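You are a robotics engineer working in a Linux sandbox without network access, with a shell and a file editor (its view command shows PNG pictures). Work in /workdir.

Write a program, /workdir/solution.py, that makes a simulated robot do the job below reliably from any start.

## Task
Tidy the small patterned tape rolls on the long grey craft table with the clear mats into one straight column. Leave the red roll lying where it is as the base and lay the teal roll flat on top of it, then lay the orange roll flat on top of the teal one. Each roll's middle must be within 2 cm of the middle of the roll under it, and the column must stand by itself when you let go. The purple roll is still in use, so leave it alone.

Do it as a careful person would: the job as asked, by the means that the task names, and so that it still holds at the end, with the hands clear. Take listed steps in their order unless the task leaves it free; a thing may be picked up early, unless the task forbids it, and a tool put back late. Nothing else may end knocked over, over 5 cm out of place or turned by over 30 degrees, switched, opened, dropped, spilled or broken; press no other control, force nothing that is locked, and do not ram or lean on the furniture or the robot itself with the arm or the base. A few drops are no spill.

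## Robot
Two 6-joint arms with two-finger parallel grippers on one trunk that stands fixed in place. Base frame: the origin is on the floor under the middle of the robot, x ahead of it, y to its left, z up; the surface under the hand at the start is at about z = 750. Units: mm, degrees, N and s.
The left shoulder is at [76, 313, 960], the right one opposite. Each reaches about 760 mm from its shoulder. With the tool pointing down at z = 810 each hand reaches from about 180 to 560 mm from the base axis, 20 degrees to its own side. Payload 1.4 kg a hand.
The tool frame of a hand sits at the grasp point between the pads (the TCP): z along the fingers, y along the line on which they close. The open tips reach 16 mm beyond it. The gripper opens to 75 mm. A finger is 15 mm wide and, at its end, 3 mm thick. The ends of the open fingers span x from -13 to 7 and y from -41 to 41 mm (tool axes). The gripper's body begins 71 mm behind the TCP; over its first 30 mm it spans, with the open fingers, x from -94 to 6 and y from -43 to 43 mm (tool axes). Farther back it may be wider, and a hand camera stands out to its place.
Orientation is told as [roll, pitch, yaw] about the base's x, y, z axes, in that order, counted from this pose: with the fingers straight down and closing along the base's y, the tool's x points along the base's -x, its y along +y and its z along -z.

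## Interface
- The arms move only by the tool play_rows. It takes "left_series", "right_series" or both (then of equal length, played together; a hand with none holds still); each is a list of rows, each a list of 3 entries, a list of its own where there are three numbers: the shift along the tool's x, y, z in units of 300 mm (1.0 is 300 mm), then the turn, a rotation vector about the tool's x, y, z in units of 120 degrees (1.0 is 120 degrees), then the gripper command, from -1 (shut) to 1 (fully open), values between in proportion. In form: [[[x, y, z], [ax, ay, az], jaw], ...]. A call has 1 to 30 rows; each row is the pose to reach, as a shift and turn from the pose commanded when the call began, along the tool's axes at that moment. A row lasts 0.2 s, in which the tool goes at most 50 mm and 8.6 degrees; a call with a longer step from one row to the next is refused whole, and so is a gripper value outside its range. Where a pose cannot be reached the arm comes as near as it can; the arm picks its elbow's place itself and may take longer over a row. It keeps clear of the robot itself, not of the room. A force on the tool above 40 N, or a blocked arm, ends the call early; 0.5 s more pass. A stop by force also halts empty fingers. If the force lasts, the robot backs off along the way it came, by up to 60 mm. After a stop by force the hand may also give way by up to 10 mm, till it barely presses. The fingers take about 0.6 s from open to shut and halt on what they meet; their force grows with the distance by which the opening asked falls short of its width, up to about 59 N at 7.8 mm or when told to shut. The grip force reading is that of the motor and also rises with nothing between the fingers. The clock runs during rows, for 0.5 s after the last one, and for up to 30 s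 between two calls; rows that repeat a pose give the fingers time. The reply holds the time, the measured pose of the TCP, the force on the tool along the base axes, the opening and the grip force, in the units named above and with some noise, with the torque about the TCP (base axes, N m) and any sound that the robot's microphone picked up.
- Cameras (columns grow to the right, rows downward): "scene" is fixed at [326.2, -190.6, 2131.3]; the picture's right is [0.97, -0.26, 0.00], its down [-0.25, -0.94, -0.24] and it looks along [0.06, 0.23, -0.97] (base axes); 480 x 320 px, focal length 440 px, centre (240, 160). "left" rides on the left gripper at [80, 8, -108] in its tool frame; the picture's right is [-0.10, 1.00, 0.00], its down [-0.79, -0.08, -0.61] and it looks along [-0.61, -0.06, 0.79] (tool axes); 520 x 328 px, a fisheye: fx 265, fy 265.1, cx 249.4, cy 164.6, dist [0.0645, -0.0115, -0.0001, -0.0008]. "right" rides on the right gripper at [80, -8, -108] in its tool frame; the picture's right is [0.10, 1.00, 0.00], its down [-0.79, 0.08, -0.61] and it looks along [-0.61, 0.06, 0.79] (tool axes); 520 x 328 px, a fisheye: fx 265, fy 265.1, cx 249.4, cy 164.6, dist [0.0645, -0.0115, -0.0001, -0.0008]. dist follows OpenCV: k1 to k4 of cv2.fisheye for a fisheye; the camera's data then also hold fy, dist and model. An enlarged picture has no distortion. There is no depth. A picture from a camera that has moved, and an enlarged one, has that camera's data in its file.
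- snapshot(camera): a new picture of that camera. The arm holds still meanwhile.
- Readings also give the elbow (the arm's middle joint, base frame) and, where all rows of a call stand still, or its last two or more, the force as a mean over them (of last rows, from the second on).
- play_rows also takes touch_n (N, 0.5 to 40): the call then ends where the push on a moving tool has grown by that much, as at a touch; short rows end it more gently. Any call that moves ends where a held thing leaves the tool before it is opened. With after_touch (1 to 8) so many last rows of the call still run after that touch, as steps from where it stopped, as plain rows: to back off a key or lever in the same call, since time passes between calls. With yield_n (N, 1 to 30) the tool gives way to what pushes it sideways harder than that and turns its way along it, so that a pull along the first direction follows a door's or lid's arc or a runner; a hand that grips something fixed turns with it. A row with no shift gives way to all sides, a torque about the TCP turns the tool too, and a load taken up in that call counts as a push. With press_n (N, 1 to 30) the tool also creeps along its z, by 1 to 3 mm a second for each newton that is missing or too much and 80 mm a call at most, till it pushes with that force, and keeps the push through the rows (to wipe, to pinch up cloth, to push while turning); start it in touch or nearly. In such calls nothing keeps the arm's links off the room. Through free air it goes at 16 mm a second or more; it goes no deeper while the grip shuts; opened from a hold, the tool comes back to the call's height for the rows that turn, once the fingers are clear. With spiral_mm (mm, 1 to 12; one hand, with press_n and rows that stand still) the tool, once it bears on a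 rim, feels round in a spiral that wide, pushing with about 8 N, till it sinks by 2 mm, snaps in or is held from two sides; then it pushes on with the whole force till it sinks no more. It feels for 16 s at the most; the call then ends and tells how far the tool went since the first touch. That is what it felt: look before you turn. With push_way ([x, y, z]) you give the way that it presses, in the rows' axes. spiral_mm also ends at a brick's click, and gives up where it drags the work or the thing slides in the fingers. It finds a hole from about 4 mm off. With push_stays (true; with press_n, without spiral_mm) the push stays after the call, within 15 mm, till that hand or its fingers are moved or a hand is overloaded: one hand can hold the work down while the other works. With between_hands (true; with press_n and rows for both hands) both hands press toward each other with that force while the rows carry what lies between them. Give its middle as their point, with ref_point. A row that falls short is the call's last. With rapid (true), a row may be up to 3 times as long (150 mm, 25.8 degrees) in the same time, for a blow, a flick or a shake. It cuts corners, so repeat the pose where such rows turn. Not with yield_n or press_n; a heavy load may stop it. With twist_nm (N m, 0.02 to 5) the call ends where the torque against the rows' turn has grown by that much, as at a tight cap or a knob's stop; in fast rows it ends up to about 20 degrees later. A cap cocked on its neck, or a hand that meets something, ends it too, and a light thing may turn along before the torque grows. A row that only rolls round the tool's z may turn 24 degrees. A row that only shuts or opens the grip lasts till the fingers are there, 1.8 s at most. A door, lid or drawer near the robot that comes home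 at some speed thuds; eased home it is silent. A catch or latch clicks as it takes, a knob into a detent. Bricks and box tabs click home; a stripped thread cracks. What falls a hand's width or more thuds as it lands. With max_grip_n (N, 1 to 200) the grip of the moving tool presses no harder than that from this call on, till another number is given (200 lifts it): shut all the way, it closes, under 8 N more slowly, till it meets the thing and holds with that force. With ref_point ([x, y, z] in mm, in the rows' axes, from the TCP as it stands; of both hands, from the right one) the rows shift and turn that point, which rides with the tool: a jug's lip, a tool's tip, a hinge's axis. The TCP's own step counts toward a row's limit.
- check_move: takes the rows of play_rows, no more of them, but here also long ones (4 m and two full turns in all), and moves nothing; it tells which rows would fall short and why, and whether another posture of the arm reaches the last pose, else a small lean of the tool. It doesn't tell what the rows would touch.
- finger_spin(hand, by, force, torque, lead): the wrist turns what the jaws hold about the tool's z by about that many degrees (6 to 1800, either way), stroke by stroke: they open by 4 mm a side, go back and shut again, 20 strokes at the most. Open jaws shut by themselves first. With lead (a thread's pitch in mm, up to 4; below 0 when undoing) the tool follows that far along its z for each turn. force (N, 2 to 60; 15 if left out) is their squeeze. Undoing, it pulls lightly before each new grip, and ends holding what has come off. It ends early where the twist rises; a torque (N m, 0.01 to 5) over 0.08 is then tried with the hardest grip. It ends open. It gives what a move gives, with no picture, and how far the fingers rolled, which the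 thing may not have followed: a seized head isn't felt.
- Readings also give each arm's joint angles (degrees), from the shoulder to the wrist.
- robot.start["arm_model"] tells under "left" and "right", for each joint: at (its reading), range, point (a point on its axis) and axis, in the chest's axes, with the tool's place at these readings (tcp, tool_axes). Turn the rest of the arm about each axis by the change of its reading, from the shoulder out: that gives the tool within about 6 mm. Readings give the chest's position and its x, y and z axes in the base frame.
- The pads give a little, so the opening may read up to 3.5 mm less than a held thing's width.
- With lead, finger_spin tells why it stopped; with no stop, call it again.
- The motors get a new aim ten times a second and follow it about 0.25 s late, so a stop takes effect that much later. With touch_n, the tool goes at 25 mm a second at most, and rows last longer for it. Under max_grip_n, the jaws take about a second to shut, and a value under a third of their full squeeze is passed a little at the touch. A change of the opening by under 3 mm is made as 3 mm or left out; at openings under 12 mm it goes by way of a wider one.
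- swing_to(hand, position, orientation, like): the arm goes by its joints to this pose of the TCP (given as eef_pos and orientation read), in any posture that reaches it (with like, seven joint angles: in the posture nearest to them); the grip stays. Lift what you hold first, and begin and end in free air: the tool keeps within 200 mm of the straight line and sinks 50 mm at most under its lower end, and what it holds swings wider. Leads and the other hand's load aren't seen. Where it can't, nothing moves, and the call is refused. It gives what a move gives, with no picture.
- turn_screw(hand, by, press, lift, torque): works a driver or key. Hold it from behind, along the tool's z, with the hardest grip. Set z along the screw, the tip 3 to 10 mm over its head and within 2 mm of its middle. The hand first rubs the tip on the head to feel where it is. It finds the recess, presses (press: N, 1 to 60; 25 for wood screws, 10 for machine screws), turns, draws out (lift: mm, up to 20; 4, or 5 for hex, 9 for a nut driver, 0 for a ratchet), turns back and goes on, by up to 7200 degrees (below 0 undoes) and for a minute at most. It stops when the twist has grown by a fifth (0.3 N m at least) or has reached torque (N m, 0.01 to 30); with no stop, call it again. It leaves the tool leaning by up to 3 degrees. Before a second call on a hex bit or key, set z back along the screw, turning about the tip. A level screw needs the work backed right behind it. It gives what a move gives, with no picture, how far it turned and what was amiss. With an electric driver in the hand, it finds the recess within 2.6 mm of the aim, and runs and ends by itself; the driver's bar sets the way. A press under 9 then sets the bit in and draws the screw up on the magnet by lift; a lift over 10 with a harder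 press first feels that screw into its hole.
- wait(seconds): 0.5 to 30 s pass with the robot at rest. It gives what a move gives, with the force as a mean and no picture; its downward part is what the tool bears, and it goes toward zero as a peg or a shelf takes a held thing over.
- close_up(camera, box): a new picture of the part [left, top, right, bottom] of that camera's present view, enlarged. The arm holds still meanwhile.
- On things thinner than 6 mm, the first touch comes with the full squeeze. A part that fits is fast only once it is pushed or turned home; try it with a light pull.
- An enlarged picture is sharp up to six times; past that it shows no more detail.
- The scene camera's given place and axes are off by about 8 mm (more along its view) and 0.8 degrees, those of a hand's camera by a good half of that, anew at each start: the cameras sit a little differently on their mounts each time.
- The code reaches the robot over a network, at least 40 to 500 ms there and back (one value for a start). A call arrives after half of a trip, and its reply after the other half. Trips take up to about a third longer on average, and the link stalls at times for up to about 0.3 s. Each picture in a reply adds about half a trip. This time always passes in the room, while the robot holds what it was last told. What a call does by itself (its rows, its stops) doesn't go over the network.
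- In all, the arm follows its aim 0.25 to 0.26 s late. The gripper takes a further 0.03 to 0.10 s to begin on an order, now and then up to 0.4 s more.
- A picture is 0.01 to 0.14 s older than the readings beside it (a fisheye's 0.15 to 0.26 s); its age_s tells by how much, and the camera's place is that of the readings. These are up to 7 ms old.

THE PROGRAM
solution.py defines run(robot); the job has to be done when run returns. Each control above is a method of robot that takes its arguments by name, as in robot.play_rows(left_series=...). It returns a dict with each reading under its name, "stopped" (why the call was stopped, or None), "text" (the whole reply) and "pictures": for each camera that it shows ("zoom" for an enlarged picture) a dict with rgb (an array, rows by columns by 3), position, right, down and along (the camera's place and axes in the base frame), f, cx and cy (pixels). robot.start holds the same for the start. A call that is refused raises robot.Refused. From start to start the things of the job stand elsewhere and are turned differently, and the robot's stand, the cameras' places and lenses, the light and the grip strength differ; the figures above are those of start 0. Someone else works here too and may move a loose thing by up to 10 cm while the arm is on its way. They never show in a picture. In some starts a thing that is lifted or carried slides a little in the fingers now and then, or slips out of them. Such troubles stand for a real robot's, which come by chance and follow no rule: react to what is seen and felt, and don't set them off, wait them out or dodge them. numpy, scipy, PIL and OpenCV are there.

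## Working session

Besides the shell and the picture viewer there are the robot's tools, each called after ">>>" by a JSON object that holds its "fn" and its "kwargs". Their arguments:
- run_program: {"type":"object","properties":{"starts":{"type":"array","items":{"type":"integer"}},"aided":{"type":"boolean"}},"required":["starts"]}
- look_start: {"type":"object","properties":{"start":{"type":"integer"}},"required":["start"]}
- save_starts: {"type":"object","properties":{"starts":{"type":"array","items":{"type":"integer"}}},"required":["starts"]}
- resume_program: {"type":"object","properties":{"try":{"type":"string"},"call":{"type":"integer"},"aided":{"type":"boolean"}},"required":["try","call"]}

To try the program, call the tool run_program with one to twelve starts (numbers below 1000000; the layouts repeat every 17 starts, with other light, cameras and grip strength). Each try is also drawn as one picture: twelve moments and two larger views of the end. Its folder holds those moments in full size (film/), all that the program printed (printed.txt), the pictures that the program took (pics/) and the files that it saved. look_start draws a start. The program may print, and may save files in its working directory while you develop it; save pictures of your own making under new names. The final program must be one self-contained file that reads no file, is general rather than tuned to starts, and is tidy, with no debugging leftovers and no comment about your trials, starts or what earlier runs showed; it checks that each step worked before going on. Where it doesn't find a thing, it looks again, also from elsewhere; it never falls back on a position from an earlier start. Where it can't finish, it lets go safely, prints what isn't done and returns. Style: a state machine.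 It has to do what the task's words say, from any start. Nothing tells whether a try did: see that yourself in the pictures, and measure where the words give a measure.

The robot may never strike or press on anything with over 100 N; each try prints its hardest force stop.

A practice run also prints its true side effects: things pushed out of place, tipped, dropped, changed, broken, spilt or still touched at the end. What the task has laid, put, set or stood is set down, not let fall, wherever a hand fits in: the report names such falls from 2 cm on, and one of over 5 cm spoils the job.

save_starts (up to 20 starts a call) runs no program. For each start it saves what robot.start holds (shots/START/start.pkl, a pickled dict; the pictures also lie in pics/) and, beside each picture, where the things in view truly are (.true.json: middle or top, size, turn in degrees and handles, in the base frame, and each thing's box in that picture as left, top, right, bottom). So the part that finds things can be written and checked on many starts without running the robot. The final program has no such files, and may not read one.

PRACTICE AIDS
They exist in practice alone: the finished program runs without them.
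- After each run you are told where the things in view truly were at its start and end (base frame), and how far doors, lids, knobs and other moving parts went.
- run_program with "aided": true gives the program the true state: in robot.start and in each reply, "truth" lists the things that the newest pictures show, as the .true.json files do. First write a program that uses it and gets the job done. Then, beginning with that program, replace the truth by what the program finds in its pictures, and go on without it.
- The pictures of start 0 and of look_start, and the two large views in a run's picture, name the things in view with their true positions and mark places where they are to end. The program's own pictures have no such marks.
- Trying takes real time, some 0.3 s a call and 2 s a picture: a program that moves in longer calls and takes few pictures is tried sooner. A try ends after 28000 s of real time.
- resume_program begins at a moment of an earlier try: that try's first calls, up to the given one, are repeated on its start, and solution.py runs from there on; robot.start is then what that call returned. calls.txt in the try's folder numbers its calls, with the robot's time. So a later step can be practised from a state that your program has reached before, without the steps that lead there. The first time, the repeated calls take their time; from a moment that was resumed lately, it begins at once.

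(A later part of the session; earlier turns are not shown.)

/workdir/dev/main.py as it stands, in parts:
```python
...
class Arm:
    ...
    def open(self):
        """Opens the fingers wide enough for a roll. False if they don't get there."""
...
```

View /workdir/dev/o.png

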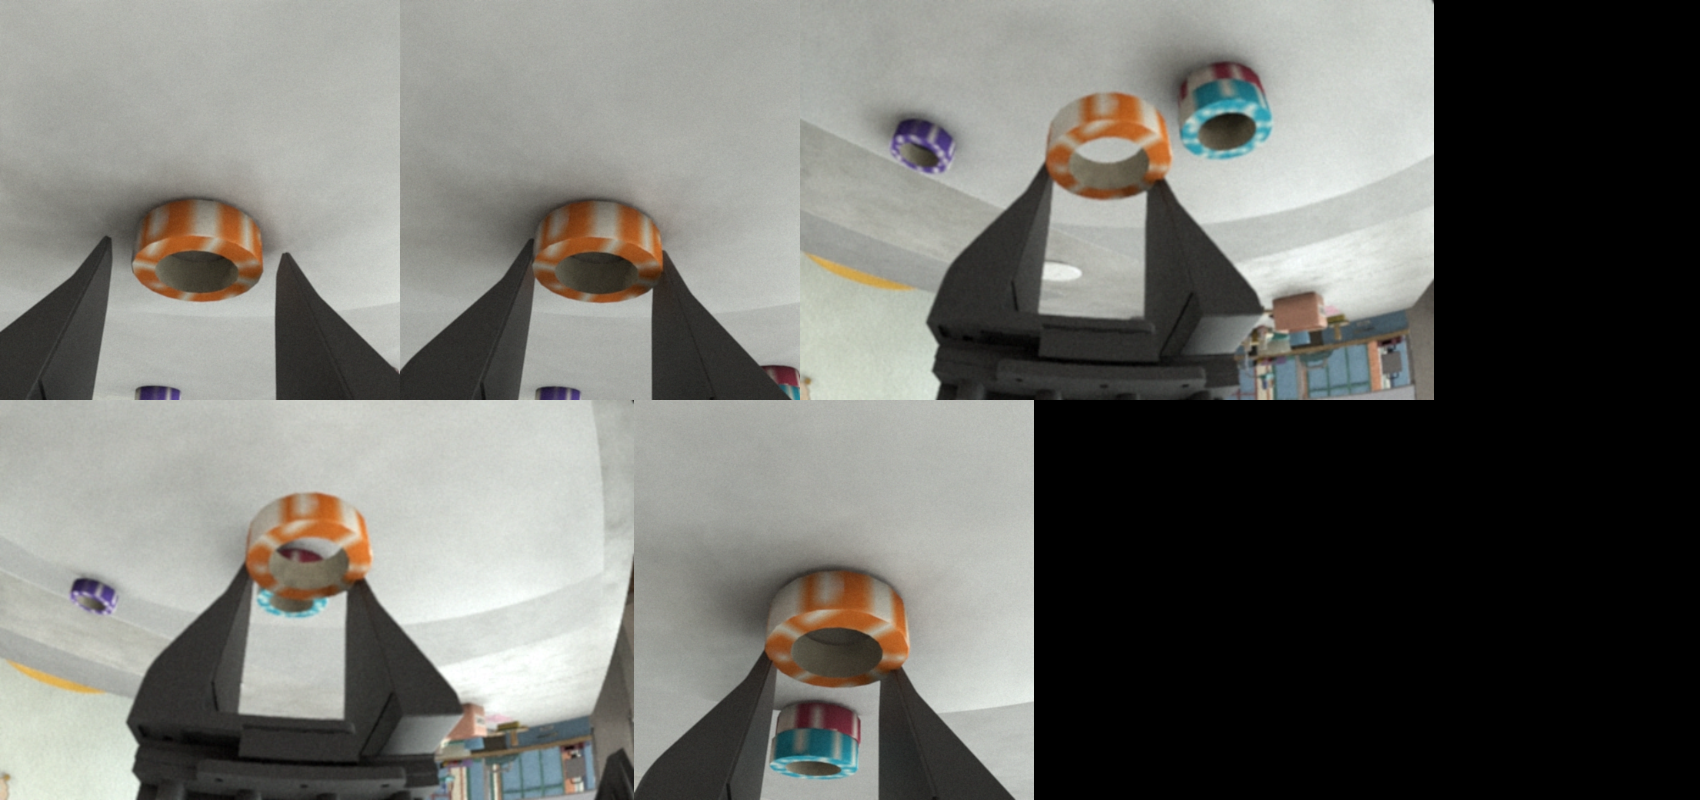

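>>> {"fn": "run_program", "kwargs": {"starts": [212,213,214,215,216,217,218,219,220,221,222,223]}}

```text
start 212: the program ran to its end; ended at 81 s after 57 calls; force stops 0; side effects: none; picture: runs/031_start212/film.png
truly, at the start (base frame, mm): washi tape middle [451.0, 183.0, 759.0], turned 12.0 degrees; washi tape middle [590.0, 0.0, 759.0], turned -90.0 degrees; washi tape middle [498.0, -46.0, 759.0], turned -11.0 degrees; washi tape middle [690.0, 19.0, 759.0], turned -53.0 degrees; craft mat middle [602.0, 5.0, 751.0], turned -91.0 degrees
truly, at the end (base frame, mm): washi tape middle [590.0, -2.0, 774.0], turned -1.0 degrees; washi tape middle [590.0, 0.0, 759.0], turned -90.0 degrees; washi tape middle [591.0, -2.0, 789.0], turned -13.0 degrees; washi tape middle [690.0, 19.0, 759.0], turned -53.0 degrees
Done: teal lies on red and orange on teal.

start 213: the program ran to its end; ended at 120 s after 86 calls; force stops 0; side effects: none; picture: runs/031_start213/film.png
truly, at the start (base frame, mm): washi tape middle [435.0, 272.0, 759.0], turned 132.0 degrees; washi tape middle [590.0, 50.0, 759.0], turned -90.0 degrees; washi tape middle [555.0, -37.0, 759.0], turned -15.0 degrees; washi tape middle [680.0, -56.0, 759.0], turned 145.0 degrees; craft mat middle [602.0, 55.0, 751.0], turned -91.0 degrees
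truly, at the end (base frame, mm): washi tape middle [591.0, 49.0, 774.0], turned 94.0 degrees; washi tape middle [590.0, 50.0, 759.0], turned -90.0 degrees; washi tape middle [590.0, 49.0, 789.0], turned -27.0 degrees; washi tape middle [680.0, -56.0, 759.0], turned 145.0 degrees
Done: teal lies on red and orange on teal.

start 214: the program ran to its end; ended at 76 s after 60 calls; force stops 0; side effects: none; picture: runs/031_start214/film.png
truly, at the start (base frame, mm): washi tape middle [419.0, 66.0, 759.0], turned -155.0 degrees; washi tape middle [490.0, -50.0, 759.0], turned -90.0 degrees; washi tape middle [556.0, -280.0, 759.0], turned -92.0 degrees; washi tape middle [686.0, -74.0, 759.0], turned 151.0 degrees; craft mat middle [502.0, -45.0, 751.0], turned -91.0 degrees
truly, at the end (base frame, mm): washi tape middle [490.0, -51.0, 774.0], turned -170.0 degrees; washi tape middle [490.0, -50.0, 759.0], turned -90.0 degrees; washi tape middle [490.0, -48.0, 789.0], turned -63.0 degrees; washi tape middle [686.0, -74.0, 759.0], turned 151.0 degrees; scrap tub middle [630.0, 680.0, 790.0], turned -90.0 degrees; paint bottle middle [721.0, -417.0, 817.0], turned 87.0 degrees; paint bottle middle [725.0, -457.0, 817.0], turned -4.0 degrees
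Done: teal lies on red and orange on teal.

start 215: the program ran to its end; ended at 86 s after 58 calls; force stops 0; side effects: none; picture: runs/031_start215/film.png
truly, at the start (base frame, mm): washi tape middle [597.0, 234.0, 759.0], turned -160.0 degrees; washi tape middle [540.0, 50.0, 759.0], turned -90.0 degrees; washi tape middle [519.0, -69.0, 759.0], turned 102.0 degrees; washi tape middle [741.0, 175.0, 759.0], turned -179.0 degrees; craft mat middle [552.0, 55.0, 751.0], turned -91.0 degrees
truly, at the end (base frame, mm): washi tape middle [540.0, 49.0, 774.0], turned 177.0 degrees; washi tape middle [540.0, 50.0, 759.0], turned -90.0 degrees; washi tape middle [543.0, 49.0, 789.0], turned 112.0 degrees; washi tape middle [741.0, 175.0, 759.0], turned -179.0 degrees; craft mat middle [532.0, -772.0, 751.0], turned -91.0 degrees
Done: teal lies on red and orange on teal.

start 216: the program ran to its end; ended at 81 s after 57 calls; force stops 0; side effects: none; picture: runs/031_start216/film.png
truly, at the start (base frame, mm): washi tape middle [460.0, 145.0, 759.0], turned 178.0 degrees; washi tape middle [490.0, 50.0, 759.0], turned -90.0 degrees; washi tape middle [475.0, -17.0, 759.0], turned -159.0 degrees; washi tape middle [613.0, -37.0, 759.0], turned 147.0 degrees; craft mat middle [502.0, 55.0, 751.0], turned -91.0 degrees
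truly, at the end (base frame, mm): washi tape middle [489.0, 50.0, 774.0], turned 148.0 degrees; washi tape middle [490.0, 50.0, 759.0], turned -90.0 degrees; washi tape middle [490.0, 51.0, 789.0], turned -122.0 degrees; washi tape middle [613.0, -37.0, 759.0], turned 147.0 degrees; craft mat middle [482.0, -772.0, 751.0], turned -91.0 degrees
Done: teal lies on red and orange on teal.

start 217: the program ran to its end; ended at 88 s after 57 calls; force stops 0; side effects: none; picture: runs/031_start217/film.png
truly, at the start (base frame, mm): washi tape middle [364.0, 166.0, 759.0], turned 81.0 degrees; washi tape middle [540.0, 0.0, 759.0], turned -90.0 degrees; washi tape middle [630.0, -185.0, 759.0], turned -28.0 degrees; washi tape middle [692.0, 105.0, 759.0], turned -132.0 degrees; craft mat middle [552.0, 5.0, 751.0], turned -91.0 degrees
truly, at the end (base frame, mm): washi tape middle [539.0, 0.0, 774.0], turned 86.0 degrees; washi tape middle [540.0, 0.0, 759.0], turned -90.0 degrees; washi tape middle [540.0, 1.0, 789.0], turned -8.0 degrees; washi tape middle [692.0, 105.0, 759.0], turned -132.0 degrees
truly, parts that move: paint carousel tray turns from 0 (shut) to 360 (open) degrees: -0 at the start, -0 to -0 on the way, -0 at the end
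Done: teal lies on red and orange on teal.

start 218: the program ran to its end; ended at 73 s after 57 calls; force stops 0; side effects: none; picture: runs/031_start218/film.png
truly, at the start (base frame, mm): washi tape middle [338.0, 13.0, 759.0], turned 160.0 degrees; washi tape middle [490.0, -50.0, 759.0], turned -90.0 degrees; washi tape middle [519.0, -130.0, 759.0], turned -133.0 degrees; washi tape middle [702.0, -1.0, 759.0], turned 110.0 degrees; craft mat middle [502.0, -45.0, 751.0], turned -91.0 degrees
truly, at the end (base frame, mm): washi tape middle [489.0, -51.0, 774.0], turned 159.0 degrees; washi tape middle [490.0, -50.0, 759.0], turned -90.0 degrees; washi tape middle [488.0, -51.0, 789.0], turned -123.0 degrees; washi tape middle [702.0, -1.0, 759.0], turned 110.0 degrees; scrap tub middle [630.0, 680.0, 790.0], turned -90.0 degrees; paint bottle middle [721.0, -417.0, 817.0], turned 87.0 degrees; paint bottle middle [725.0, -457.0, 817.0], turned -4.0 degrees
Done: teal lies on red and orange on teal.

start 219: the program ran to its end; ended at 84 s after 65 calls; force stops 0; side effects: none; picture: runs/031_start219/film.png
truly, at the start (base frame, mm): washi tape middle [387.0, 247.0, 759.0], turned -126.0 degrees; washi tape middle [540.0, 0.0, 759.0], turned -90.0 degrees; washi tape middle [619.0, -80.0, 759.0], turned -128.0 degrees; washi tape middle [728.0, 89.0, 759.0], turned -49.0 degrees; craft mat middle [552.0, 5.0, 751.0], turned -91.0 degrees
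truly, at the end (base frame, mm): washi tape middle [537.0, 1.0, 774.0], turned -154.0 degrees; washi tape middle [540.0, 0.0, 759.0], turned -90.0 degrees; washi tape middle [539.0, 3.0, 789.0], turned -117.0 degrees; washi tape middle [728.0, 89.0, 759.0], turned -49.0 degrees
Done: teal lies on red and orange on teal.

start 220: the program ran to its end; ended at 130 s after 91 calls; force stops 0; side effects: none; picture: runs/031_start220/film.png
truly, at the start (base frame, mm): washi tape middle [521.0, 171.0, 759.0], turned 88.0 degrees; washi tape middle [540.0, 0.0, 759.0], turned -90.0 degrees; washi tape middle [417.0, -105.0, 759.0], turned -25.0 degrees; washi tape middle [749.0, 54.0, 759.0], turned 114.0 degrees; craft mat middle [552.0, 5.0, 751.0], turned -91.0 degrees
truly, at the end (base frame, mm): washi tape middle [540.0, 0.0, 774.0], turned 74.0 degrees; washi tape middle [540.0, 0.0, 759.0], turned -90.0 degrees; washi tape middle [541.0, 0.0, 789.0], turned -30.0 degrees; washi tape middle [749.0, 54.0, 759.0], turned 114.0 degrees
Done: teal lies on red and orange on teal.

start 221: the program ran to its end; ended at 112 s after 83 calls; force stops 0; side effects: none; picture: runs/031_start221/film.png
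truly, at the start (base frame, mm): washi tape middle [522.0, 330.0, 759.0], turned 145.0 degrees; washi tape middle [540.0, 50.0, 759.0], turned -90.0 degrees; washi tape middle [436.0, -209.0, 759.0], turned -2.0 degrees; washi tape middle [750.0, 175.0, 759.0], turned -64.0 degrees; craft mat middle [552.0, 55.0, 751.0], turned -91.0 degrees
truly, at the end (base frame, mm): washi tape middle [541.0, 48.0, 774.0], turned 113.0 degrees; washi tape middle [540.0, 50.0, 759.0], turned -90.0 degrees; washi tape middle [541.0, 49.0, 789.0], turned 31.0 degrees; washi tape middle [750.0, 175.0, 759.0], turned -64.0 degrees; craft mat middle [532.0, -772.0, 751.0], turned -91.0 degrees
truly, parts that move: paint carousel tray turns from 0 (shut) to 360 (open) degrees: -0 at the start, -0 to -0 on the way, -0 at the end
Done: teal lies on red and orange on teal.

start 222: the program ran to its end; ended at 96 s after 58 calls; force stops 0; side effects: none; picture: runs/031_start222/film.png
truly, at the start (base frame, mm): washi tape middle [561.0, 182.0, 759.0], turned 136.0 degrees; washi tape middle [490.0, 50.0, 759.0], turned -90.0 degrees; washi tape middle [401.0, -158.0, 759.0], turned 106.0 degrees; washi tape middle [667.0, -60.0, 759.0], turned -92.0 degrees; craft mat middle [502.0, 55.0, 751.0], turned -91.0 degrees; paint bottle middle [729.0, -279.0, 817.0], turned 128.0 degrees; paint bottle middle [749.0, -246.0, 817.0], turned 159.0 degrees; paint bottle middle [721.0, -317.0, 817.0], turned 87.0 degrees; scrap tub middle [630.0, 780.0, 790.0], turned -90.0 degrees; paint bottle middle [779.0, -221.0, 817.0], turned -80.0 degrees; paint bottle middle [725.0, -357.0, 817.0], turned -4.0 degrees; paint bottle middle [763.0, -293.0, 817.0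], turned 88.0 degrees; paint bottle middle [786.0, -262.0, 817.0], turned 101.0 degrees; paint bottle middle [758.0, -333.0, 817.0], turned 66.0 degrees
truly, at the end (base frame, mm): washi tape middle [490.0, 50.0, 774.0], turned 119.0 degrees; washi tape middle [490.0, 50.0, 759.0], turned -90.0 degrees; washi tape middle [491.0, 50.0, 789.0], turned 130.0 degrees; washi tape middle [667.0, -60.0, 759.0], turned -92.0 degrees; craft mat middle [482.0, -772.0, 751.0], turned -91.0 degrees
Done: teal lies on red and orange on teal.

start 223: the program ran to its end; ended at 81 s after 57 calls; force stops 0; side effects: none; picture: runs/031_start223/film.png
truly, at the start (base frame, mm): washi tape middle [466.0, 88.0, 759.0], turned 33.0 degrees; washi tape middle [590.0, 0.0, 759.0], turned -90.0 degrees; washi tape middle [441.0, -242.0, 759.0], turned -179.0 degrees; washi tape middle [666.0, 113.0, 759.0], turned -148.0 degrees; craft mat middle [602.0, 5.0, 751.0], turned -91.0 degrees
truly, at the end (base frame, mm): washi tape middle [591.0, -2.0, 774.0], turned 27.0 degrees; washi tape middle [590.0, 0.0, 759.0], turned -90.0 degrees; washi tape middle [592.0, 1.0, 789.0], turned -152.0 degrees; washi tape middle [666.0, 113.0, 759.0], turned -148.0 degrees
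Done: teal lies on red and orange on teal.
```

```bash
cd /workdir && md5sum solution.py dev/main_v6.py && ls runs | tail -30 && for s in 213 219 220 221; do echo "== $s"; d=$(ls -d runs/031_start$s); ls $d; cat $d/printed.txt; done
```

```text
1d57979c29b9ed1bfe0a94653e181f44  solution.py
1d57979c29b9ed1bfe0a94653e181f44  dev/main_v6.py
029_start40
029_start45
029_start49
029_start51
029_start52
029_start53
030_start200
030_start201
030_start202
030_start203
030_start204
030_start205
030_start206
030_start207
030_start208
030_start209
030_start210
030_start211
031_start212
031_start213
031_start214
031_start215
031_start216
031_start217
031_start218
031_start219
031_start220
031_start221
031_start222
031_start223
== 213
calls.txt
film
film.png
pics
printed.txt
solution.py
Done: teal lies on red and orange on teal.
== 219
calls.txt
film
film.png
pics
printed.txt
solution.py
Done: teal lies on red and orange on teal.
== 220
calls.txt
film
film.png
pics
printed.txt
solution.py
Done: teal lies on red and orange on teal.
== 221
calls.txt
film
film.png
pics
printed.txt
solution.py
Done: teal lies on red and orange on teal.
```

```bash
cd /workdir && cat solution.py
```

```text
"""Stacks the teal and then the orange tape roll on the red one.

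The scene camera finds the rolls roughly. A hand camera then measures each roll's
place and tilt against the fingertips, by fitting a ring to its outline. The hand
leans away from its shoulder as far as the reach asks, equally at both ends of the
way, so that the roll stays level. Units: mm, degrees and N.
"""
import cv2
import numpy as np
from scipy.ndimage import gaussian_filter1d, map_coordinates
from scipy.spatial.transform import Rotation

UP = np.array([0.0, 0.0, 1.0])

# The rolls and the table.
COLUMN = ("red", "teal", "orange")                 # from the bottom up
HUES = {"red": (342, 25), "orange": (38, 30), "teal": (190, 34), "purple": (264, 32)}
RADIUS, BORE, HEIGHT = 24.7, 16.05, 15.0
GRIP_WIDTHS = (38.0, 55.0)                         # what the fingers may read across a roll
TABLE = 752.0
ON_TABLE = TABLE + HEIGHT / 2                      # height of a lying roll's middle
AREA = ((260, -480), (840, 520))                   # the part of the table that is searched
LOOKOUTS = ((320, 280), (480, 280), (480, 60), (320, 40))   # where a hand looks from, y to its own side

# The hand, in its tool frame.
GRIP_POINT = np.array([2.5, 0.0, 13.0])            # where a roll's middle is taken
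FINGER_OUTLINE = np.array([[-24.7, 0, -10.4], [-3, 0, 16], [7, 0.4, 15.7], [7, 2.4, 16],
                           [7, 7.1, -11.5], [7, 13.1, -25]])   # y counts from the pad outward
FINGER_BASE = np.array([[7, 0, -71], [7, 33, -71], [-70, 0, -66]])
CAMERA_BODY, CAMERA_RADIUS = np.array([94.0, 0.0, -125.0]), 18.0
CLOSE_VIEW = [125, 15, 375, 205]                   # hand picture round the fingertips
OPEN_GAP, FULL_GAP, GRIP_FORCE = 68.0, 75.0, 25.0
JOINT_PLAY = np.radians([0.16, 0.87, 0.38, 0.3, 0.27, 0.25])   # lead that friction asks for
POSE_WEIGHTS = np.repeat([1.0, 200.0], 3)          # a radian counts as 200 mm
LEAST_ELBOW, MOST_SKEW = np.radians([20, 10])

# How the job is done.
LEANS = range(20, 46, 5)
HOVER, HAND_GAP = 70.0, 52.0                       # of the empty hand over a roll, coming and going
CARRY_GAP = 20.0                                   # of a held roll over the others
WELL_PLACED, STILL_GOOD = 7.0, 14.0                # offsets from the roll underneath
MOST_PLANS, MOST_CARRIES = 16, 4


def unit(v):
    return v / np.maximum(np.linalg.norm(v, axis=-1, keepdims=True), 1e-9)


def turn(rotvec):
    return Rotation.from_rotvec(rotvec).as_matrix()


def rotvec(matrix):
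    return Rotation.from_matrix(matrix).as_rotvec()


def levelling(axis):
    """The rotation vector that turns this axis upright."""
    return unit(np.cross(axis, UP)) * np.arccos(np.clip(axis[2], -1, 1))


def tool_axes(roll, pitch, yaw):
    return Rotation.from_euler("xyz", [roll, pitch, yaw], degrees=True).as_matrix() @ np.diag([-1.0, 1.0, -1.0])


def apart(a, b):
    """Horizontal distance."""
    return float(np.hypot(*(a - b)[:2]))


def hovering(position, axes):
    """The place over this one, and a little short of it, from which the hand looks first."""
    return position + HOVER * UP + 25 * unit(axes[:, 0] * [1, 1, 0])


def table_colour(rgb):
    """What grey looks like in this picture: the colour that prevails in its brighter half."""
    value = rgb.mean(2)
    bright = rgb[value >= np.median(value)] + 1e-3
    grey = np.median(bright, axis=0)
    for _ in range(2):
        tinge = np.ptp(bright / grey, axis=1) / (bright / grey).max(1)
        grey = np.median(bright[tinge <= np.percentile(tinge, 70)], axis=0)
    return grey


class Roll:
    """A roll's pose. seen: the share of its outline in view; support: the share of that found."""

    def __init__(self, middle, axis=UP, support=0.0, seen=0.0):
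        self.middle, self.axis = np.array(middle, float), unit(np.array(axis, float))
        self.support, self.seen = support, seen

    @property
    def tilt(self):
        return float(np.degrees(np.arccos(min(1.0, abs(self.axis[2])))))

    def lies_on(self, lower):
        return apart(self.middle, lower.middle) < 1.8 * RADIUS and self.middle[2] > lower.middle[2] + HEIGHT / 3

    def moved(self, rotation, pivot, to):
        return Roll(to + rotation @ (self.middle - pivot), rotation @ self.axis, self.support, self.seen)

    def rim(self, angles, radius, heights, toward):
        """Points round the axis, counted from the side facing `toward`, and their outward ways."""
        first = unit(np.cross(np.cross(self.axis, toward - self.middle), self.axis))
        outward = np.outer(np.cos(angles), first) + np.outer(np.sin(angles), np.cross(self.axis, first))
        return self.middle + radius * outward + np.outer(heights * np.ones(len(angles)), self.axis), outward

    def hull(self):
        angles = np.linspace(0, 4 * np.pi, 48, endpoint=False)
        return self.rim(angles, RADIUS, np.repeat([-HEIGHT / 2, HEIGHT / 2], 24), np.zeros(3))[0]

    def outline(self, eye):
        """The edges seen from there: points, their tangents and their ways out of the tape."""
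        sight = eye - self.middle
        aside = np.linalg.norm(np.cross(sight, self.axis))
        flank = np.arccos(RADIUS / max(aside, RADIUS))
        angles = np.linspace(-np.pi, np.pi, 72, endpoint=False)
        outer, out = self.rim(angles, RADIUS, np.where(abs(angles) < flank, -HEIGHT / 2, HEIGHT / 2), eye)
        inner, into = self.rim(np.linspace(-np.pi, np.pi, 48, endpoint=False), BORE, HEIGHT / 2, eye)
        count = int(round(7 * aside / np.linalg.norm(sight)))
        heights = HEIGHT * ((np.arange(count) + 0.5) / max(count, 1) - 0.5)
        wall, off = self.rim(np.repeat([-flank, flank], count), RADIUS, np.tile(heights, 2), eye)
        tangents = [np.cross(self.axis, out), np.cross(self.axis, into), np.tile(self.axis, (2 * count, 1))]
        return np.vstack([outer, inner, wall]), np.vstack(tangents), np.vstack([out, -into, off])


class View:
    """A white-balanced picture with its camera. `bodies` are convex point sets that hide things."""

    def __init__(self, picture):
        self.picture = picture
        self.eye = np.array(picture["position"], float)
        self.axes = np.array([picture["right"], picture["down"], picture["along"]], float)
        self.bodies = []
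        rgb = picture["rgb"].astype(np.float32)
        white = table_colour(rgb)
        self.enough = 0.55 if white.max() < 245 else 0.45      # support to ask for; glare wipes out edges
        rgb = cv2.GaussianBlur(rgb / white, (0, 0), 0.6)
        a, b = rgb[..., 0] - (rgb[..., 1] + rgb[..., 2]) / 2, (rgb[..., 1] - rgb[..., 2]) * 0.866
        self.value, self.chroma, self.hue = rgb.max(2), np.hypot(a, b), np.degrees(np.arctan2(b, a))

    def project(self, points):
        lens = self.picture
        local = (points - self.eye) @ self.axes.T
        if lens.get("model") == "fisheye":
            off = np.maximum(np.hypot(local[..., 0], local[..., 1]), 1e-9)
            angle = np.minimum(np.arctan2(off, local[..., 2]), 1.4)
            scale = angle * np.polyval([*lens["dist"][::-1], 1.0], angle ** 2) / off
        else:
            scale = 1 / np.maximum(local[..., 2], 1e-3)
        focal = [lens["f"], lens.get("fy", lens["f"])]
        return local[..., :2] * scale[..., None] * focal + [lens["cx"] - 0.5, lens["cy"] - 0.5]

    @staticmethod
    def sample(image, pixels, outside=0.0):
        return map_coordinates(image, [pixels[..., 1], pixels[..., 0]], order=1, cval=outside)

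    def across(self, points, tangents, outward):
        """The pixels of edge points, and the edge's outward normals in the picture."""
        at = self.project(points)
        normals = unit(self.project(points + 0.1 * tangents) - at)[:, ::-1] * [1, -1]
        side = np.sign(((self.project(points + 0.1 * outward) - at) * normals).sum(1))
        return at, normals * side[:, None]

    def tint(self, colour):
        hue, width = HUES[colour]
        off = abs((self.hue - hue + 180) % 360 - 180)
        return self.chroma * np.clip((width - off) / 8 + 0.5, 0, 1)

    def hidden(self):
        mask = np.zeros(self.value.shape, np.uint8)
        for body in self.bodies:
            corners = np.clip(self.project(body), -2000, 2000).round().astype(np.int32)
            cv2.fillConvexPoly(mask, cv2.convexHull(corners), 1)
        return cv2.dilate(mask, np.ones((5, 5), np.uint8)).astype(np.float32)

    def candidates(self, colour, low, high, level):
        """The places in a rectangle, at this height, that look most like a lying roll."""
        coloured = np.clip((self.tint(colour) - 0.06) / 0.2, 0, 1)
        hidden = self.hidden()
        xs, ys = np.meshgrid(np.arange(low[0], high[0], 3.0), np.arange(low[1], high[1], 3.0))
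        places = np.stack([xs.ravel(), ys.ravel(), np.full(xs.size, level)], 1)

        def ring(count, radius, near_height=HEIGHT / 2):
            near = unit((self.eye - places) * [1, 1, 0])[:, None]
            angles = (np.arange(count)[None, :, None] + 0.5) * 2 * np.pi / count
            points = places[:, None] + radius * (np.cos(angles) * near + np.sin(angles) * np.cross(UP, near))
            pixels = self.project(points + np.where(np.cos(angles) > 0, near_height, HEIGHT / 2) * UP)
            free = self.sample(hidden, pixels, 1.0) < 0.5
            return (self.sample(coloured, pixels) * free).sum(1) / np.maximum(free.sum(1), 0.6 * count)

        face = (RADIUS + BORE) / 2
        places = places[ring(6, face) > 0.15]
        score = ring(24, face) - 0.7 * ring(8, BORE / 2) - ring(24, RADIUS + 8, -HEIGHT / 2)
        found = []
        while len(found) < 3 and len(score) and score.max() > 0.15:
            best = places[score.argmax()]
            found.append(Roll(best))
            score[np.linalg.norm(places - best, axis=1) < RADIUS] = 0
        return found

    def fit(self, colour, guess, slack=5.0, shift_sd=(30, 30, 30), tilt_sd=8.0):
        """Draws the outline of a guessed roll, some `slack` off, onto the colour's edges."""
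        tint, hidden = self.tint(colour), self.hidden()
        roll = Roll(guess.middle, guess.axis)
        per_mm = self.picture["f"] / np.linalg.norm(self.eye - roll.middle)
        offsets = np.arange(-2.5 * slack * per_mm - 3, 2.5 * slack * per_mm + 3, 0.5)
        prior = np.diag(1 / np.r_[shift_sd, np.radians([tilt_sd, tilt_sd])] ** 2)
        finest = max(1.0, 0.4 * per_mm)
        for width in np.geomspace(max(slack * per_mm, finest), finest, 10):
            points, tangents, outward = roll.outline(self.eye)
            at, normals = self.across(points, tangents, outward)
            free = self.sample(hidden, at, 1.0) < 0.5
            if free.sum() < 15:
                return Roll(guess.middle, guess.axis)
            miss, strength = self.edges(tint, hidden, at, normals, offsets, width)
            strength = free * np.clip(strength / max(np.percentile(strength[free], 75), 1e-3), 0, 1)
            hinges = np.linalg.svd(roll.axis[None])[2][1:]
            motions = [*np.eye(3), *(np.cross(hinge, points - roll.middle) for hinge in hinges)]
            slope = np.stack([((self.project(points + 0.01 * m) - at) * normals).sum(1) / 0.01 for m in motions], 1)
            to_guess = np.r_[guess.middle - roll.middle, hinges @ np.cross(roll.axis, guess.axis)]
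            step = np.zeros(5)
            for _ in range(4):
                weight = (strength / width / (1 + ((miss - slope @ step) / (0.6 * width)) ** 2)) ** 2
                step = np.linalg.solve(slope.T @ (weight[:, None] * slope) + prior,
                                       slope.T @ (weight * miss) + prior @ to_guess)
            roll = Roll(roll.middle + step[:3], turn(step[3:] @ hinges) @ roll.axis)
        inside, outside = (self.sample(tint, at + way * (per_mm + 1) * normals) for way in (-1, 1))
        found = (abs(miss - slope @ step) < 1.5 * finest) & (inside - outside > 0.06) & (outside < 0.6 * inside)
        return Roll(roll.middle, roll.axis, found[free].mean(), free.mean())

    def edges(self, tint, hidden, at, normals, offsets, width):
        """How far along each normal the colour ends, and how sharply."""
        lines = at[:, None] + offsets[None, :, None] * normals[:, None]
        drop = -gaussian_filter1d(self.sample(tint, lines), max(1.2, 0.3 * width), axis=1, order=1)
        drop *= self.sample(hidden, lines, 1.0) < 0.5
        best = np.clip((drop * np.exp(-0.5 * (offsets / (1.5 * width)) ** 2)).argmax(1), 1, len(offsets) - 2)
        before, peak, after = (drop[np.arange(len(at)), best + k] for k in (-1, 0, 1))
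        between = np.clip(0.5 * (after - before) / np.maximum(2 * peak - before - after, 1e-6), -1, 1)
        return offsets[best] + 0.5 * between, peak

    def search(self, colour, low, high, level, *guesses):
        """The roll that shows best in a rectangle or near one of the guesses, or None."""
        fits = [self.fit(colour, guess) for guess in (*self.candidates(colour, low, high, level), *guesses)]
        fits = [self.fit(colour, Roll(roll.middle), slack=2.0, tilt_sd=0.5)
                if roll.seen < 0.7 and roll.tilt < 12 else roll for roll in fits]
        fits = [roll for roll in fits if roll.support > self.enough and roll.seen > 0.5]
        return max(fits, key=lambda roll: roll.support * roll.seen, default=None)

    def search_leaning(self, colour, place):
        """A roll near this place that may lean any way, or None."""
        blur = 0.6 * RADIUS * self.picture["f"] / np.linalg.norm(self.eye - place)
        blob = cv2.GaussianBlur(np.clip(self.tint(colour), 0.1, 0.3), (0, 0), blur)
        places = place + np.stack(np.meshgrid(*[np.arange(-80, 81, 2)] * 2, 0), -1).reshape(-1, 3)
        middle = places[self.sample(blob, self.project(places)).argmax()]
        leans = [np.radians(tilt) * np.array([np.cos(way), np.sin(way), 0])
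                 for tilt in (22, 44) for way in np.radians(range(0, 360, 45))]
        fits = [self.fit(colour, Roll(middle, turn(lean) @ UP), tilt_sd=15.0) for lean in leans]
        fits = [roll for roll in fits if roll.support > self.enough - 0.05 and roll.seen > 0.5]
        return max(fits, key=lambda roll: roll.support * roll.seen, default=None)

    def follow(self, colour, places):
        """A level, partly hidden roll near one of these places, or None."""
        fits = [self.fit(colour, Roll(place), slack=3.0, shift_sd=(4, 4, 1), tilt_sd=0.5) for place in places]
        fits = [roll for roll, place in zip(fits, places)
                if roll.support > 0.4 and np.linalg.norm(roll.middle - place) < 12]
        return max(fits, key=lambda roll: roll.support, default=None)


class Arm:
    """One arm: its readings, reach, moves and camera.

    Tool axes are the true ones: the read ones turned by `skew`, which is learnt from
    how rolls that lie flat appear. Positions count from the TCP as it is read.
    """

    def __init__(self, robot, side):
        self.robot, self.side = robot, side
        self.outward = 1 if side == "left" else -1
        model = robot.start["arm_model"][side]
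< truncated lines 283-620 >
...dle) > STILL_GOOD or upper.tilt > 8:
                break
            count += 1
        return count

    def missing(self):
        """The rolls that the next step needs and whose place isn't known."""
        return [colour for colour in COLUMN[:self.stacked() + 1] if colour not in self.rolls]

    # ---- planning ----

    def others(self):
        return [roll for colour, roll in self.rolls.items() if colour != self.colour]

    def neighbours(self, middle):
        """The rolls that the fingers must keep off at this place: all but those right under it."""
        return [roll for roll in self.others() if apart(roll.middle, middle) > RADIUS]

    def goal(self):
        return self.rolls[self.base].middle + HEIGHT * UP if self.base else self.spot

    def sits_well(self):
        """Whether the held roll would touch down about as soon as the fingertips."""
        tips = np.vstack(Arm.fingers(FINGER_OUTLINE[1:3], self.arm.gap))
        return ((self.held.middle - tips) @ self.held.axis).max() < HEIGHT / 2 + 4

    def is_free(self, spot):
        return all(apart(spot, roll.middle) > 3.4 * RADIUS for roll in self.others())

    def free_spots(self):
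        """Clear places on the table between the two arms, the handiest first."""
        spots = [np.array([x, y, ON_TABLE]) for x in range(400, 501, 25) for y in range(-150, 151, 25)]
        start = self.rolls[self.colour].middle
        return sorted(filter(self.is_free, spots), key=lambda p: apart(p, start) + 0.7 * (p[0] + abs(p[1])))

    def best_yaw(self, arm, grip, middle, margin):
        """The cheapest heading for taking or leaving a roll there: (cost, yaw), or None."""
        options = []
        for swing in range(-70, 71, 10):
            yaw = arm.bearing(middle) + swing
            room = clearance(*hand_pose(grip, middle, yaw), self.neighbours(middle))
            if room > 2:
                options.append((0.15 * abs(swing) + 2 * max(0.0, 16 - room), yaw))
        for cost, yaw in sorted(options):
            if arm.reaches(*hand_pose(grip, middle, yaw), margin):
                return cost, yaw
        return None

    def choose_grip(self, arms, start):
        """Chooses the arm, lean and heading that serve both this place and the goal. False if none does."""
        for margin in (20, 3):
            options = []
            for arm in arms:
                for lean in LEANS:
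                    if options and min(options)[0] <= lean:
                        break
                    take, leave = (self.best_yaw(arm, leaning_grip(lean), end, margin) for end in (start, self.goal()))
                    if take and leave:
                        cost = lean + take[0] + leave[0] + 6 * arm.setbacks
                        options.append((cost, arms.index(arm), lean, take[1]))
            if options:
                _, index, lean, self.yaw = min(options)
                self.arm, self.grip = arms[index], leaning_grip(lean)
                return True
        return False

    def steer(self, grip, middle, speed):
        """Brings the grip's middle there; a slight tilt of the hand is left as it is. False if stopped."""
        axes = hand_pose(grip, middle, self.yaw)[1]
        if np.degrees(np.linalg.norm(rotvec(axes @ self.arm.axes.T))) < 2.5:
            axes = self.arm.axes
        return self.arm.move(middle - axes @ grip.middle, axes, speed)

    def lift_clear(self, least=ON_TABLE):
        """Raises the held roll over all the others. Returns the height to carry it at."""
        level = max([least] + [roll.middle[2] + HEIGHT for roll in self.others()]) + CARRY_GAP
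        self.arm.rise_to(level - (self.arm.axes @ self.held.middle)[2])
        return level

    def withdraw(self):
        """Raises the empty hand over all the rolls."""
        self.arm.rise_to(max([ON_TABLE] + [roll.middle[2] for roll in self.rolls.values()]) + HAND_GAP)

    # ---- states ----

    def survey(self):
        """Takes both arms out of the way. The scene camera finds the rolls that are missing or were moved."""
        for arm in self.arms:
            arm.park()
        view = View(self.robot.snapshot(camera="scene")["pictures"]["scene"])
        for colour in sorted(HUES, key=lambda c: -self.rolls[c].middle[2] if c in self.rolls else -np.inf):
            known, guesses = self.rolls.get(colour), view.candidates(colour, *AREA, ON_TABLE)
            if known and (any(roll.lies_on(known) for roll in self.rolls.values())
                          or any(apart(guess.middle, known.middle) < 2 * RADIUS for guess in guesses)):
                continue
            place = self.confirm(view, colour, guesses, least=0.6 if known else 0.4)
            if place is not None:
                self.rolls.pop(colour, None)
                under = [roll.middle[2] for roll in self.rolls.values() if apart(roll.middle, place) < 1.6 * RADIUS]
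                self.rolls[colour] = Roll([*place[:2], max(under) + HEIGHT if under else ON_TABLE])
        return self.plan

    def search(self):
        """Looks over the table with the hand cameras for the rolls that are missing."""
        for arm in self.arms:
            arm.park()
        for arm in self.arms:
            self.arm = arm
            arm.open()
            for x, y in LOOKOUTS:
                place = np.array([x, arm.outward * y, TABLE + 150])
                arm.move(place, tool_axes(0, -LEANS[0], arm.bearing(place) / 2))
                self.observe()
                if not self.missing():
                    return self.plan
            arm.park()
        return self.give_up(f"no camera shows the {' or the '.join(self.missing())} roll")

    def plan(self):
        """Decides which roll goes where next, and with which arm."""
        count = self.stacked()
        if count == len(COLUMN) or self.trouble:
            return self.finish
        self.plans += 1
        if self.plans > MOST_PLANS:
            return self.give_up("too many attempts failed")
        if self.missing():
            return self.search
        self.base, self.colour = COLUMN[count - 1:count + 1]
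        in_the_way = [c for c in COLUMN[count + 1:] if c in self.rolls
                      and any(self.rolls[c].lies_on(self.rolls[lower]) for lower in (self.base, self.colour))]
        if in_the_way:
            self.colour = in_the_way[0]
        elif self.choose_grip(self.arms, self.rolls[self.colour].middle):
            return self.approach
        elif not self.choose_grip(self.arms, self.goal()):
            return self.out_of_reach(self.base)
        self.base = None            # by way of the table, where either arm can take it
        for self.spot in self.free_spots()[:3]:
            if self.choose_grip(self.arms, self.rolls[self.colour].middle):
                return self.approach
        return self.out_of_reach(self.colour)

    def approach(self):
        """Hovers over the roll and looks where it is now."""
        arm = self.arm
        if not (self.arms[1 - self.arms.index(arm)].park() and arm.open()):
            return self.plan
        for _ in range(3):
            place = self.rolls[self.colour].middle
            position, axes = hand_pose(self.grip, place, self.yaw)
            arm.move(hovering(position, axes), axes)
            if self.colour not in self.observe():
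                del self.rolls[self.colour]
                self.misses += 1
                return self.survey if self.misses % 2 else self.search
            if self.colour in COLUMN[:self.stacked()] or not self.choose_grip([arm], self.rolls[self.colour].middle):
                break
            if apart(self.rolls[self.colour].middle, place) < 30:
                return self.descend
        return self.plan

    def descend(self):
        """Brings the open fingers down round the roll, in steps that are each checked."""
        arm = self.arm
        piled = any(self.rolls[self.colour].lies_on(roll) for roll in self.others())
        last = 3.5 if piled else 0          # so that the fingertips don't pinch the roll underneath
        for height, tolerance in ((45, 8.0), (24, 4.0), (last, 3.5)):
            for _ in range(4):
                went = self.steer(self.grip, self.rolls[self.colour].middle + height * UP, speed=60)
                if not went or self.colour not in self.observe(close=True):
                    return self.back_off
                place = self.rolls[self.colour].middle
                miss = arm.position + arm.axes @ GRIP_POINT - place - height * UP
                room = clearance(*hand_pose(self.grip, place, self.yaw), self.neighbours(place))
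                if np.hypot(*miss[:2]) > 20 or room < 0 or (height == last and miss[2] > 8):
                    return self.back_off
                if np.hypot(*miss[:2]) < tolerance and (height > last or abs(miss[2]) < 2.5):
                    break
            else:
                return self.back_off
        return self.take

    def back_off(self):
        """The grasp can't go on as planned: the hand withdraws for a new attempt."""
        self.arm.setbacks += 1
        self.withdraw()
        return self.plan

    def take(self):
        """Shuts the fingers and checks that they have the roll across its middle."""
        arm = self.arm
        if arm.shut():
            self.held = self.rolls[self.colour].moved(arm.axes.T, arm.position, np.zeros(3))
            self.held.middle[1] = 0
            if self.colour in self.observe(close=True):
                self.carries = 0
                return self.carry if self.base else self.set_aside
        self.held = None
        arm.open()
        return self.back_off

    def carry(self):
        """Carries the roll to the side of the column, where it doesn't hide it, and looks where that is now."""
        arm = self.arm
        self.carries += 1
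        level = self.lift_clear(ON_TABLE + HEIGHT * COLUMN.index(self.colour))
        if not arm.holds():
            return self.lost
        heading = self.best_yaw(arm, self.held, self.goal(), 0)
        if not heading or self.carries > MOST_CARRIES or not self.sits_well():
            return self.set_aside
        position, axes = hand_pose(self.held, np.r_[self.goal()[:2], level], heading[1])
        sides = sorted((position + side * axes[:, 1] for side in (-60, 60)), key=lambda p: apart(p, arm.position))
        for place in (*sides, *(sides - 60 * unit(axes[:, 0] * [1, 1, 0])), position):
            if arm.solve(place, axes) is None:
                continue
            arm.move(place, axes, speed=100)
            if not arm.holds():
                return self.lost
            seen = self.observe()
            if self.colour not in seen:
                return self.set_aside
            if self.base in seen:
                heading = self.best_yaw(arm, self.held, self.goal(), 0)
                if not heading or not self.sits_well() or COLUMN[self.stacked() - 1] != self.base:
                    return self.set_aside
                self.yaw = heading[1]
                return self.centre
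        del self.rolls[self.base]
        return self.set_aside

    def centre(self):
        """Centres the roll just over the column, in steps that are each checked."""
        self.lift_clear()
        for height, tolerance in ((CARRY_GAP, 7.0), (10, 4.5)):
            for _ in range(2):
                went = self.steer(self.held, self.goal() + height * UP, speed=50)
                if not self.arm.holds():
                    return self.lost
                if not went or not {self.colour, self.base} <= self.observe(close=True):
                    return self.carry
                roll = self.rolls[self.colour]
                if apart(roll.middle, self.goal()) > 20 or roll.tilt > 10:
                    return self.carry
                if apart(roll.middle, self.goal()) < tolerance and roll.tilt < 4:
                    break
        return self.touch_down

    def touch_down(self):
        """Lowers the roll the last bit, till it is seen or felt to rest on the column."""
        arm = self.arm
        for step in range(4):
            way = self.goal() - self.rolls[self.colour].middle - 1.5 * UP
            if step:
                way[:2] = 0         # sideways it would drag the column along
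            height = arm.position[2]
            arm.move(arm.position + way, speed=30)
            if not arm.holds():
                return self.lost
            self.observe(close=True)
            miss = self.rolls[self.colour].middle - self.goal()
            blocked = step and height - arm.position[2] < -0.3 * way[2]
            if np.hypot(*miss[:2]) > (WELL_PLACED if self.carries < 2 else STILL_GOOD) or (blocked and miss[2] > 5):
                break
            if blocked or miss[2] < 1.5:
                return self.release
        return self.carry

    def set_aside(self):
        """Lays the roll on a free spot of the table, lowering it till the hand sinks no more."""
        arm = self.arm
        if self.base:
            arm.setbacks += 1
        self.base, self.held = None, self.held or self.grip
        level = self.lift_clear()
        for spot in self.free_spots():
            heading = arm.holds() and self.is_free(spot) and self.best_yaw(arm, self.grip, spot, 3)
            if heading:
                self.yaw = heading[1]
                self.steer(self.grip, np.r_[spot[:2], level], speed=100)
                self.observe()
                if self.is_free(spot):
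                    break
        while arm.holds() and arm.position[2] > TABLE - 10:
            height = arm.position[2]
            drop = max(8.0, (height - TABLE) / 2 - 10)
            arm.move(arm.position - drop * UP, speed=40)
            if height - arm.position[2] < 0.3 * drop:
                break
        if not arm.holds():
            return self.lost
        self.observe(close=True)
        return self.release

    def lost(self):
        """The roll has slipped. Unless the fingers catch it again, it has to be found anew."""
        self.arm.shut()
        if self.arm.holds():
            return self.set_aside
        self.held = None
        del self.rolls[self.colour]
        self.withdraw()
        return self.survey

    def release(self):
        """Opens the fingers and lifts them straight off."""
        if not self.arm.open():
            self.trouble = "the fingers don't open"
            return self.report
        self.held = None
        self.withdraw()
        return self.inspect

    def inspect(self):
        """Measures how the roll lies by itself."""
        if self.colour not in self.observe(close=True) and self.colour not in self.observe():
            del self.rolls[self.colour]
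        return self.survey

    def finish(self):
        """Takes both hands clear."""
        for arm in self.arms:
            if not arm.park():
                print(f"Not done: the {arm.side} hand didn't get to its resting place.")
        return self.report


def run(robot):
    Job(robot).run()
```

```bash
cd /workdir && head -8 runs/031_start213/calls.txt | cut -c1-200; for d in runs/030_start2* runs/031_start2*; do python3 - "$d" <<'E'
import sys,re
d=sys.argv[1]
s=''
for l in open(d+'/calls.txt'):
    if 'close_up' in l: s+='Z'
    elif 'snapshot' in l: s+='C' if 'scene' in l else 'S'
    elif 'play_rows' in l: s+='m'
    elif 'swing' in l: s+='w'
    elif 'wait' in l: s+='.'
    else: s+='?'
print(d[-3:],len(s),s)
E
done; for s in 213 219 220 221; do echo == $s; ls runs/031_start$s/pics | grep png | tr '\n' ' '; echo; done
```

```text
1 2.0 s play_rows
2 5.7 s play_rows
3 5.8 s snapshot
4 6.0 s close_up
5 6.2 s close_up
6 6.5 s close_up
7 6.7 s close_up
8 8.3 s play_rows
200 59 mmSZZZZmmSmZmZmZmZmmSmZmZmZ.ZmmZmSmmSmZmZmZmZmmSmZmZmZmmZmS
201 57 mmSZZZZmmSmZmZmZmZmmSmZmZmZmmZmSmmSmZmZmZmZmmSmZmZmZmmZmS
202 57 mmSZZZZmmSmZmZmZmZmmSmZmZmZmmZmSmmSmZmZmZmZmmSmZmZmZmmZmS
203 57 mmSZZZZmmSmZmZmZmZmmSmZmZmZmmZmSmmSmZmZmZmZmmSmZmZmZmmZmS
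204 62 mmSZZZZmmSmZmZmZmZmmSmZmZmZmmZmSmmSmZmZmZmZmmSmmZmZmZmZmZmmZmS
205 85 mmSZZZZmmSmZmZmZmZmmSmZmZmZmmZmSmmSmZmZmZmZmmSmSmmmmmZmmmZmSmmSmZmZmZmZmmSmZmZmZmmZmS
206 57 mmSZZZZmmSmZmZmZmZmmSmZmZmZmmZmSmmSmZmZmZmZmmSmZmZmZmmZmS
207 66 mmSZZZZmmSmZmZmZmZmmSmZmZmZmmZmSmmSmZmZmZmZmmSmZmZmZmmSmZmZmZmmZmS
208 57 mmSZZZZmmSmZmZmZmZmmSmZmZmZmmZmSmmSmZmZmZmZmmSmZmZmZmmZmS
209 57 mmSZZZZmmSmZmZmZmZmmSmZmZmZmmZmSmmSmZmZmZmZmmSmZmZmZmmZmS
210 59 mmSZZZZmmSmZmZmZmZmmSmZmZmZmmZmSmmSmZmZmZmZmmSmZmZmZmZmmZmS
211 57 mmSZZZZmmSmZmZmZmZmmSmZmZmZmmZmSmmSmZmZmZmZmmSmZmZmZmmZmS
212 57 mmSZZZZmmSmZmZmZmZmmSmZmZmZmmZmSmmSmZmZmZmZmmSmZmZmZmmZmS
213 86 mmSZZZZmmSmZmZmZmZmmSmmSmmmZmmmZmSmmSmZmZmZmZmmSmZmZmZmmZmSmmSmZmZmZmZmmSmZmZmZmZmmZmS
214 60 mmSZZZZmmSmZmZmZmZmmSmZmZmZmmZmSmmSmZmZmZmZmmSmZmZmZmZmmmZmS
215 58 mmSZZZZmmSmZmZmZmZmmSmZmZmZmmZmSmmSmZmZmZmZmmmSmZmZmZmmZmS
216 57 mmSZZZZmmSmZmZmZmZmmSmZmZmZmmZmSmmSmZmZmZmZmmSmZmZmZmmZmS
217 57 mmSZZZZmmSmZmZmZmZmmSmZmZmZmmZmSmmSmZmZmZmZmmSmZmZmZmmZmS
218 57 mmSZZZZmmSmZmZmZmZmmSmZmZmZmmZmSmmSmZmZmZmZmmSmZmZmZmmZmS
219 65 mmSZZZZmmSmZmZmZmZmmSmZmZmZmmZmSmmSmZmZmZmZmZmZmZmmSmZmZmZmZmmZmS
220 91 mmSZZZZmmSmZmZmZmZmmSmZmZmmmmmSmmmmZmmZmSmmSmZmZmZmZmmSmZmZmZmmZmSmmSmZmZmZmZmmSmZmZmZmmZmS
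221 83 mmSZZZZmmSmZmZmZmZmmSmZmZmZmmZmSmmSmZmZmZmZmmSmmSmmmZmmZmSmmSmZmZmZmZmmSmZmZmZmmZmS
222 58 mmSZZZZmmSmZmZmZmZmmSmmZmZmZmmZmSmmSmZmZmZmZmmSmZmZmZmmZmS
223 57 mmSZZZZmmSmZmZmZmZmmSmZmZmZmmZmSmmSmZmZmZmZmmSmZmZmZmmZmS
== 213
000_left.png 000_right.png 000_scene.png 004_scene.png 005_zoom.png 006_zoom.png 007_zoom.png 008_zoom.png 012_left.png 014_zoom.png 016_zoom.png 019_zoom.png 021_zoom.png 025_left.png 028_left.png 033_zoom.png 038_zoom.png 041_scene.png 045_right.png 047_zoom.png 049_zoom.png 052_zoom.png 054_zoom.png 058_right.png 060_zoom.png 063_zoom.png 065_zoom.png 069_zoom.png 072_scene.png 076_right.png 078_zoom.png 080_zoom.png 083_zoom.png 085_zoom.png 089_right.png 091_zoom.png 094_zoom.png 096_zoom.png 098_zoom.png 102_zoom.png 105_scene.png 
== 219
000_left.png 000_right.png 000_scene.png 004_scene.png 005_zoom.png 006_zoom.png 007_zoom.png 008_zoom.png 012_left.png 014_zoom.png 016_zoom.png 019_zoom.png 021_zoom.png 025_left.png 027_zoom.png 029_zoom.png 032_zoom.png 035_zoom.png 038_scene.png 042_right.png 044_zoom.png 046_zoom.png 049_zoom.png 051_zoom.png 053_zoom.png 055_zoom.png 058_zoom.png 061_right.png 064_zoom.png 066_zoom.png 068_zoom.png 071_zoom.png 074_zoom.png 077_scene.png 
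== 220
000_left.png 000_right.png 000_scene.png 004_scene.png 005_zoom.png 006_zoom.png 007_zoom.png 008_zoom.png 012_left.png 014_zoom.png 016_zoom.png 019_zoom.png 021_zoom.png 025_left.png 028_zoom.png 030_zoom.png 037_left.png 043_zoom.png 047_zoom.png 050_scene.png 054_right.png 056_zoom.png 058_zoom.png 061_zoom.png 063_zoom.png 067_right.png 069_zoom.png 072_zoom.png 074_zoom.png 078_zoom.png 081_scene.png 085_right.png 087_zoom.png 089_zoom.png 092_zoom.png 094_zoom.png 098_right.png 100_zoom.png 103_zoom.png 105_zoom.png 109_zoom.png 111_scene.png 
== 221
000_left.png 000_right.png 000_scene.png 004_scene.png 005_zoom.png 006_zoom.png 007_zoom.png 008_zoom.png 012_left.png 014_zoom.png 016_zoom.png 019_zoom.png 021_zoom.png 025_left.png 027_zoom.png 029_zoom.png 032_zoom.png 035_zoom.png 038_scene.png 042_right.png 044_zoom.png 046_zoom.png 049_zoom.png 051_zoom.png 055_right.png 058_right.png 063_zoom.png 067_zoom.png 070_scene.png 074_left.png 076_zoom.png 078_zoom.png 081_zoom.png 083_zoom.png 087_left.png 089_zoom.png 092_zoom.png 094_zoom.png 098_zoom.png 100_scene.png 
```

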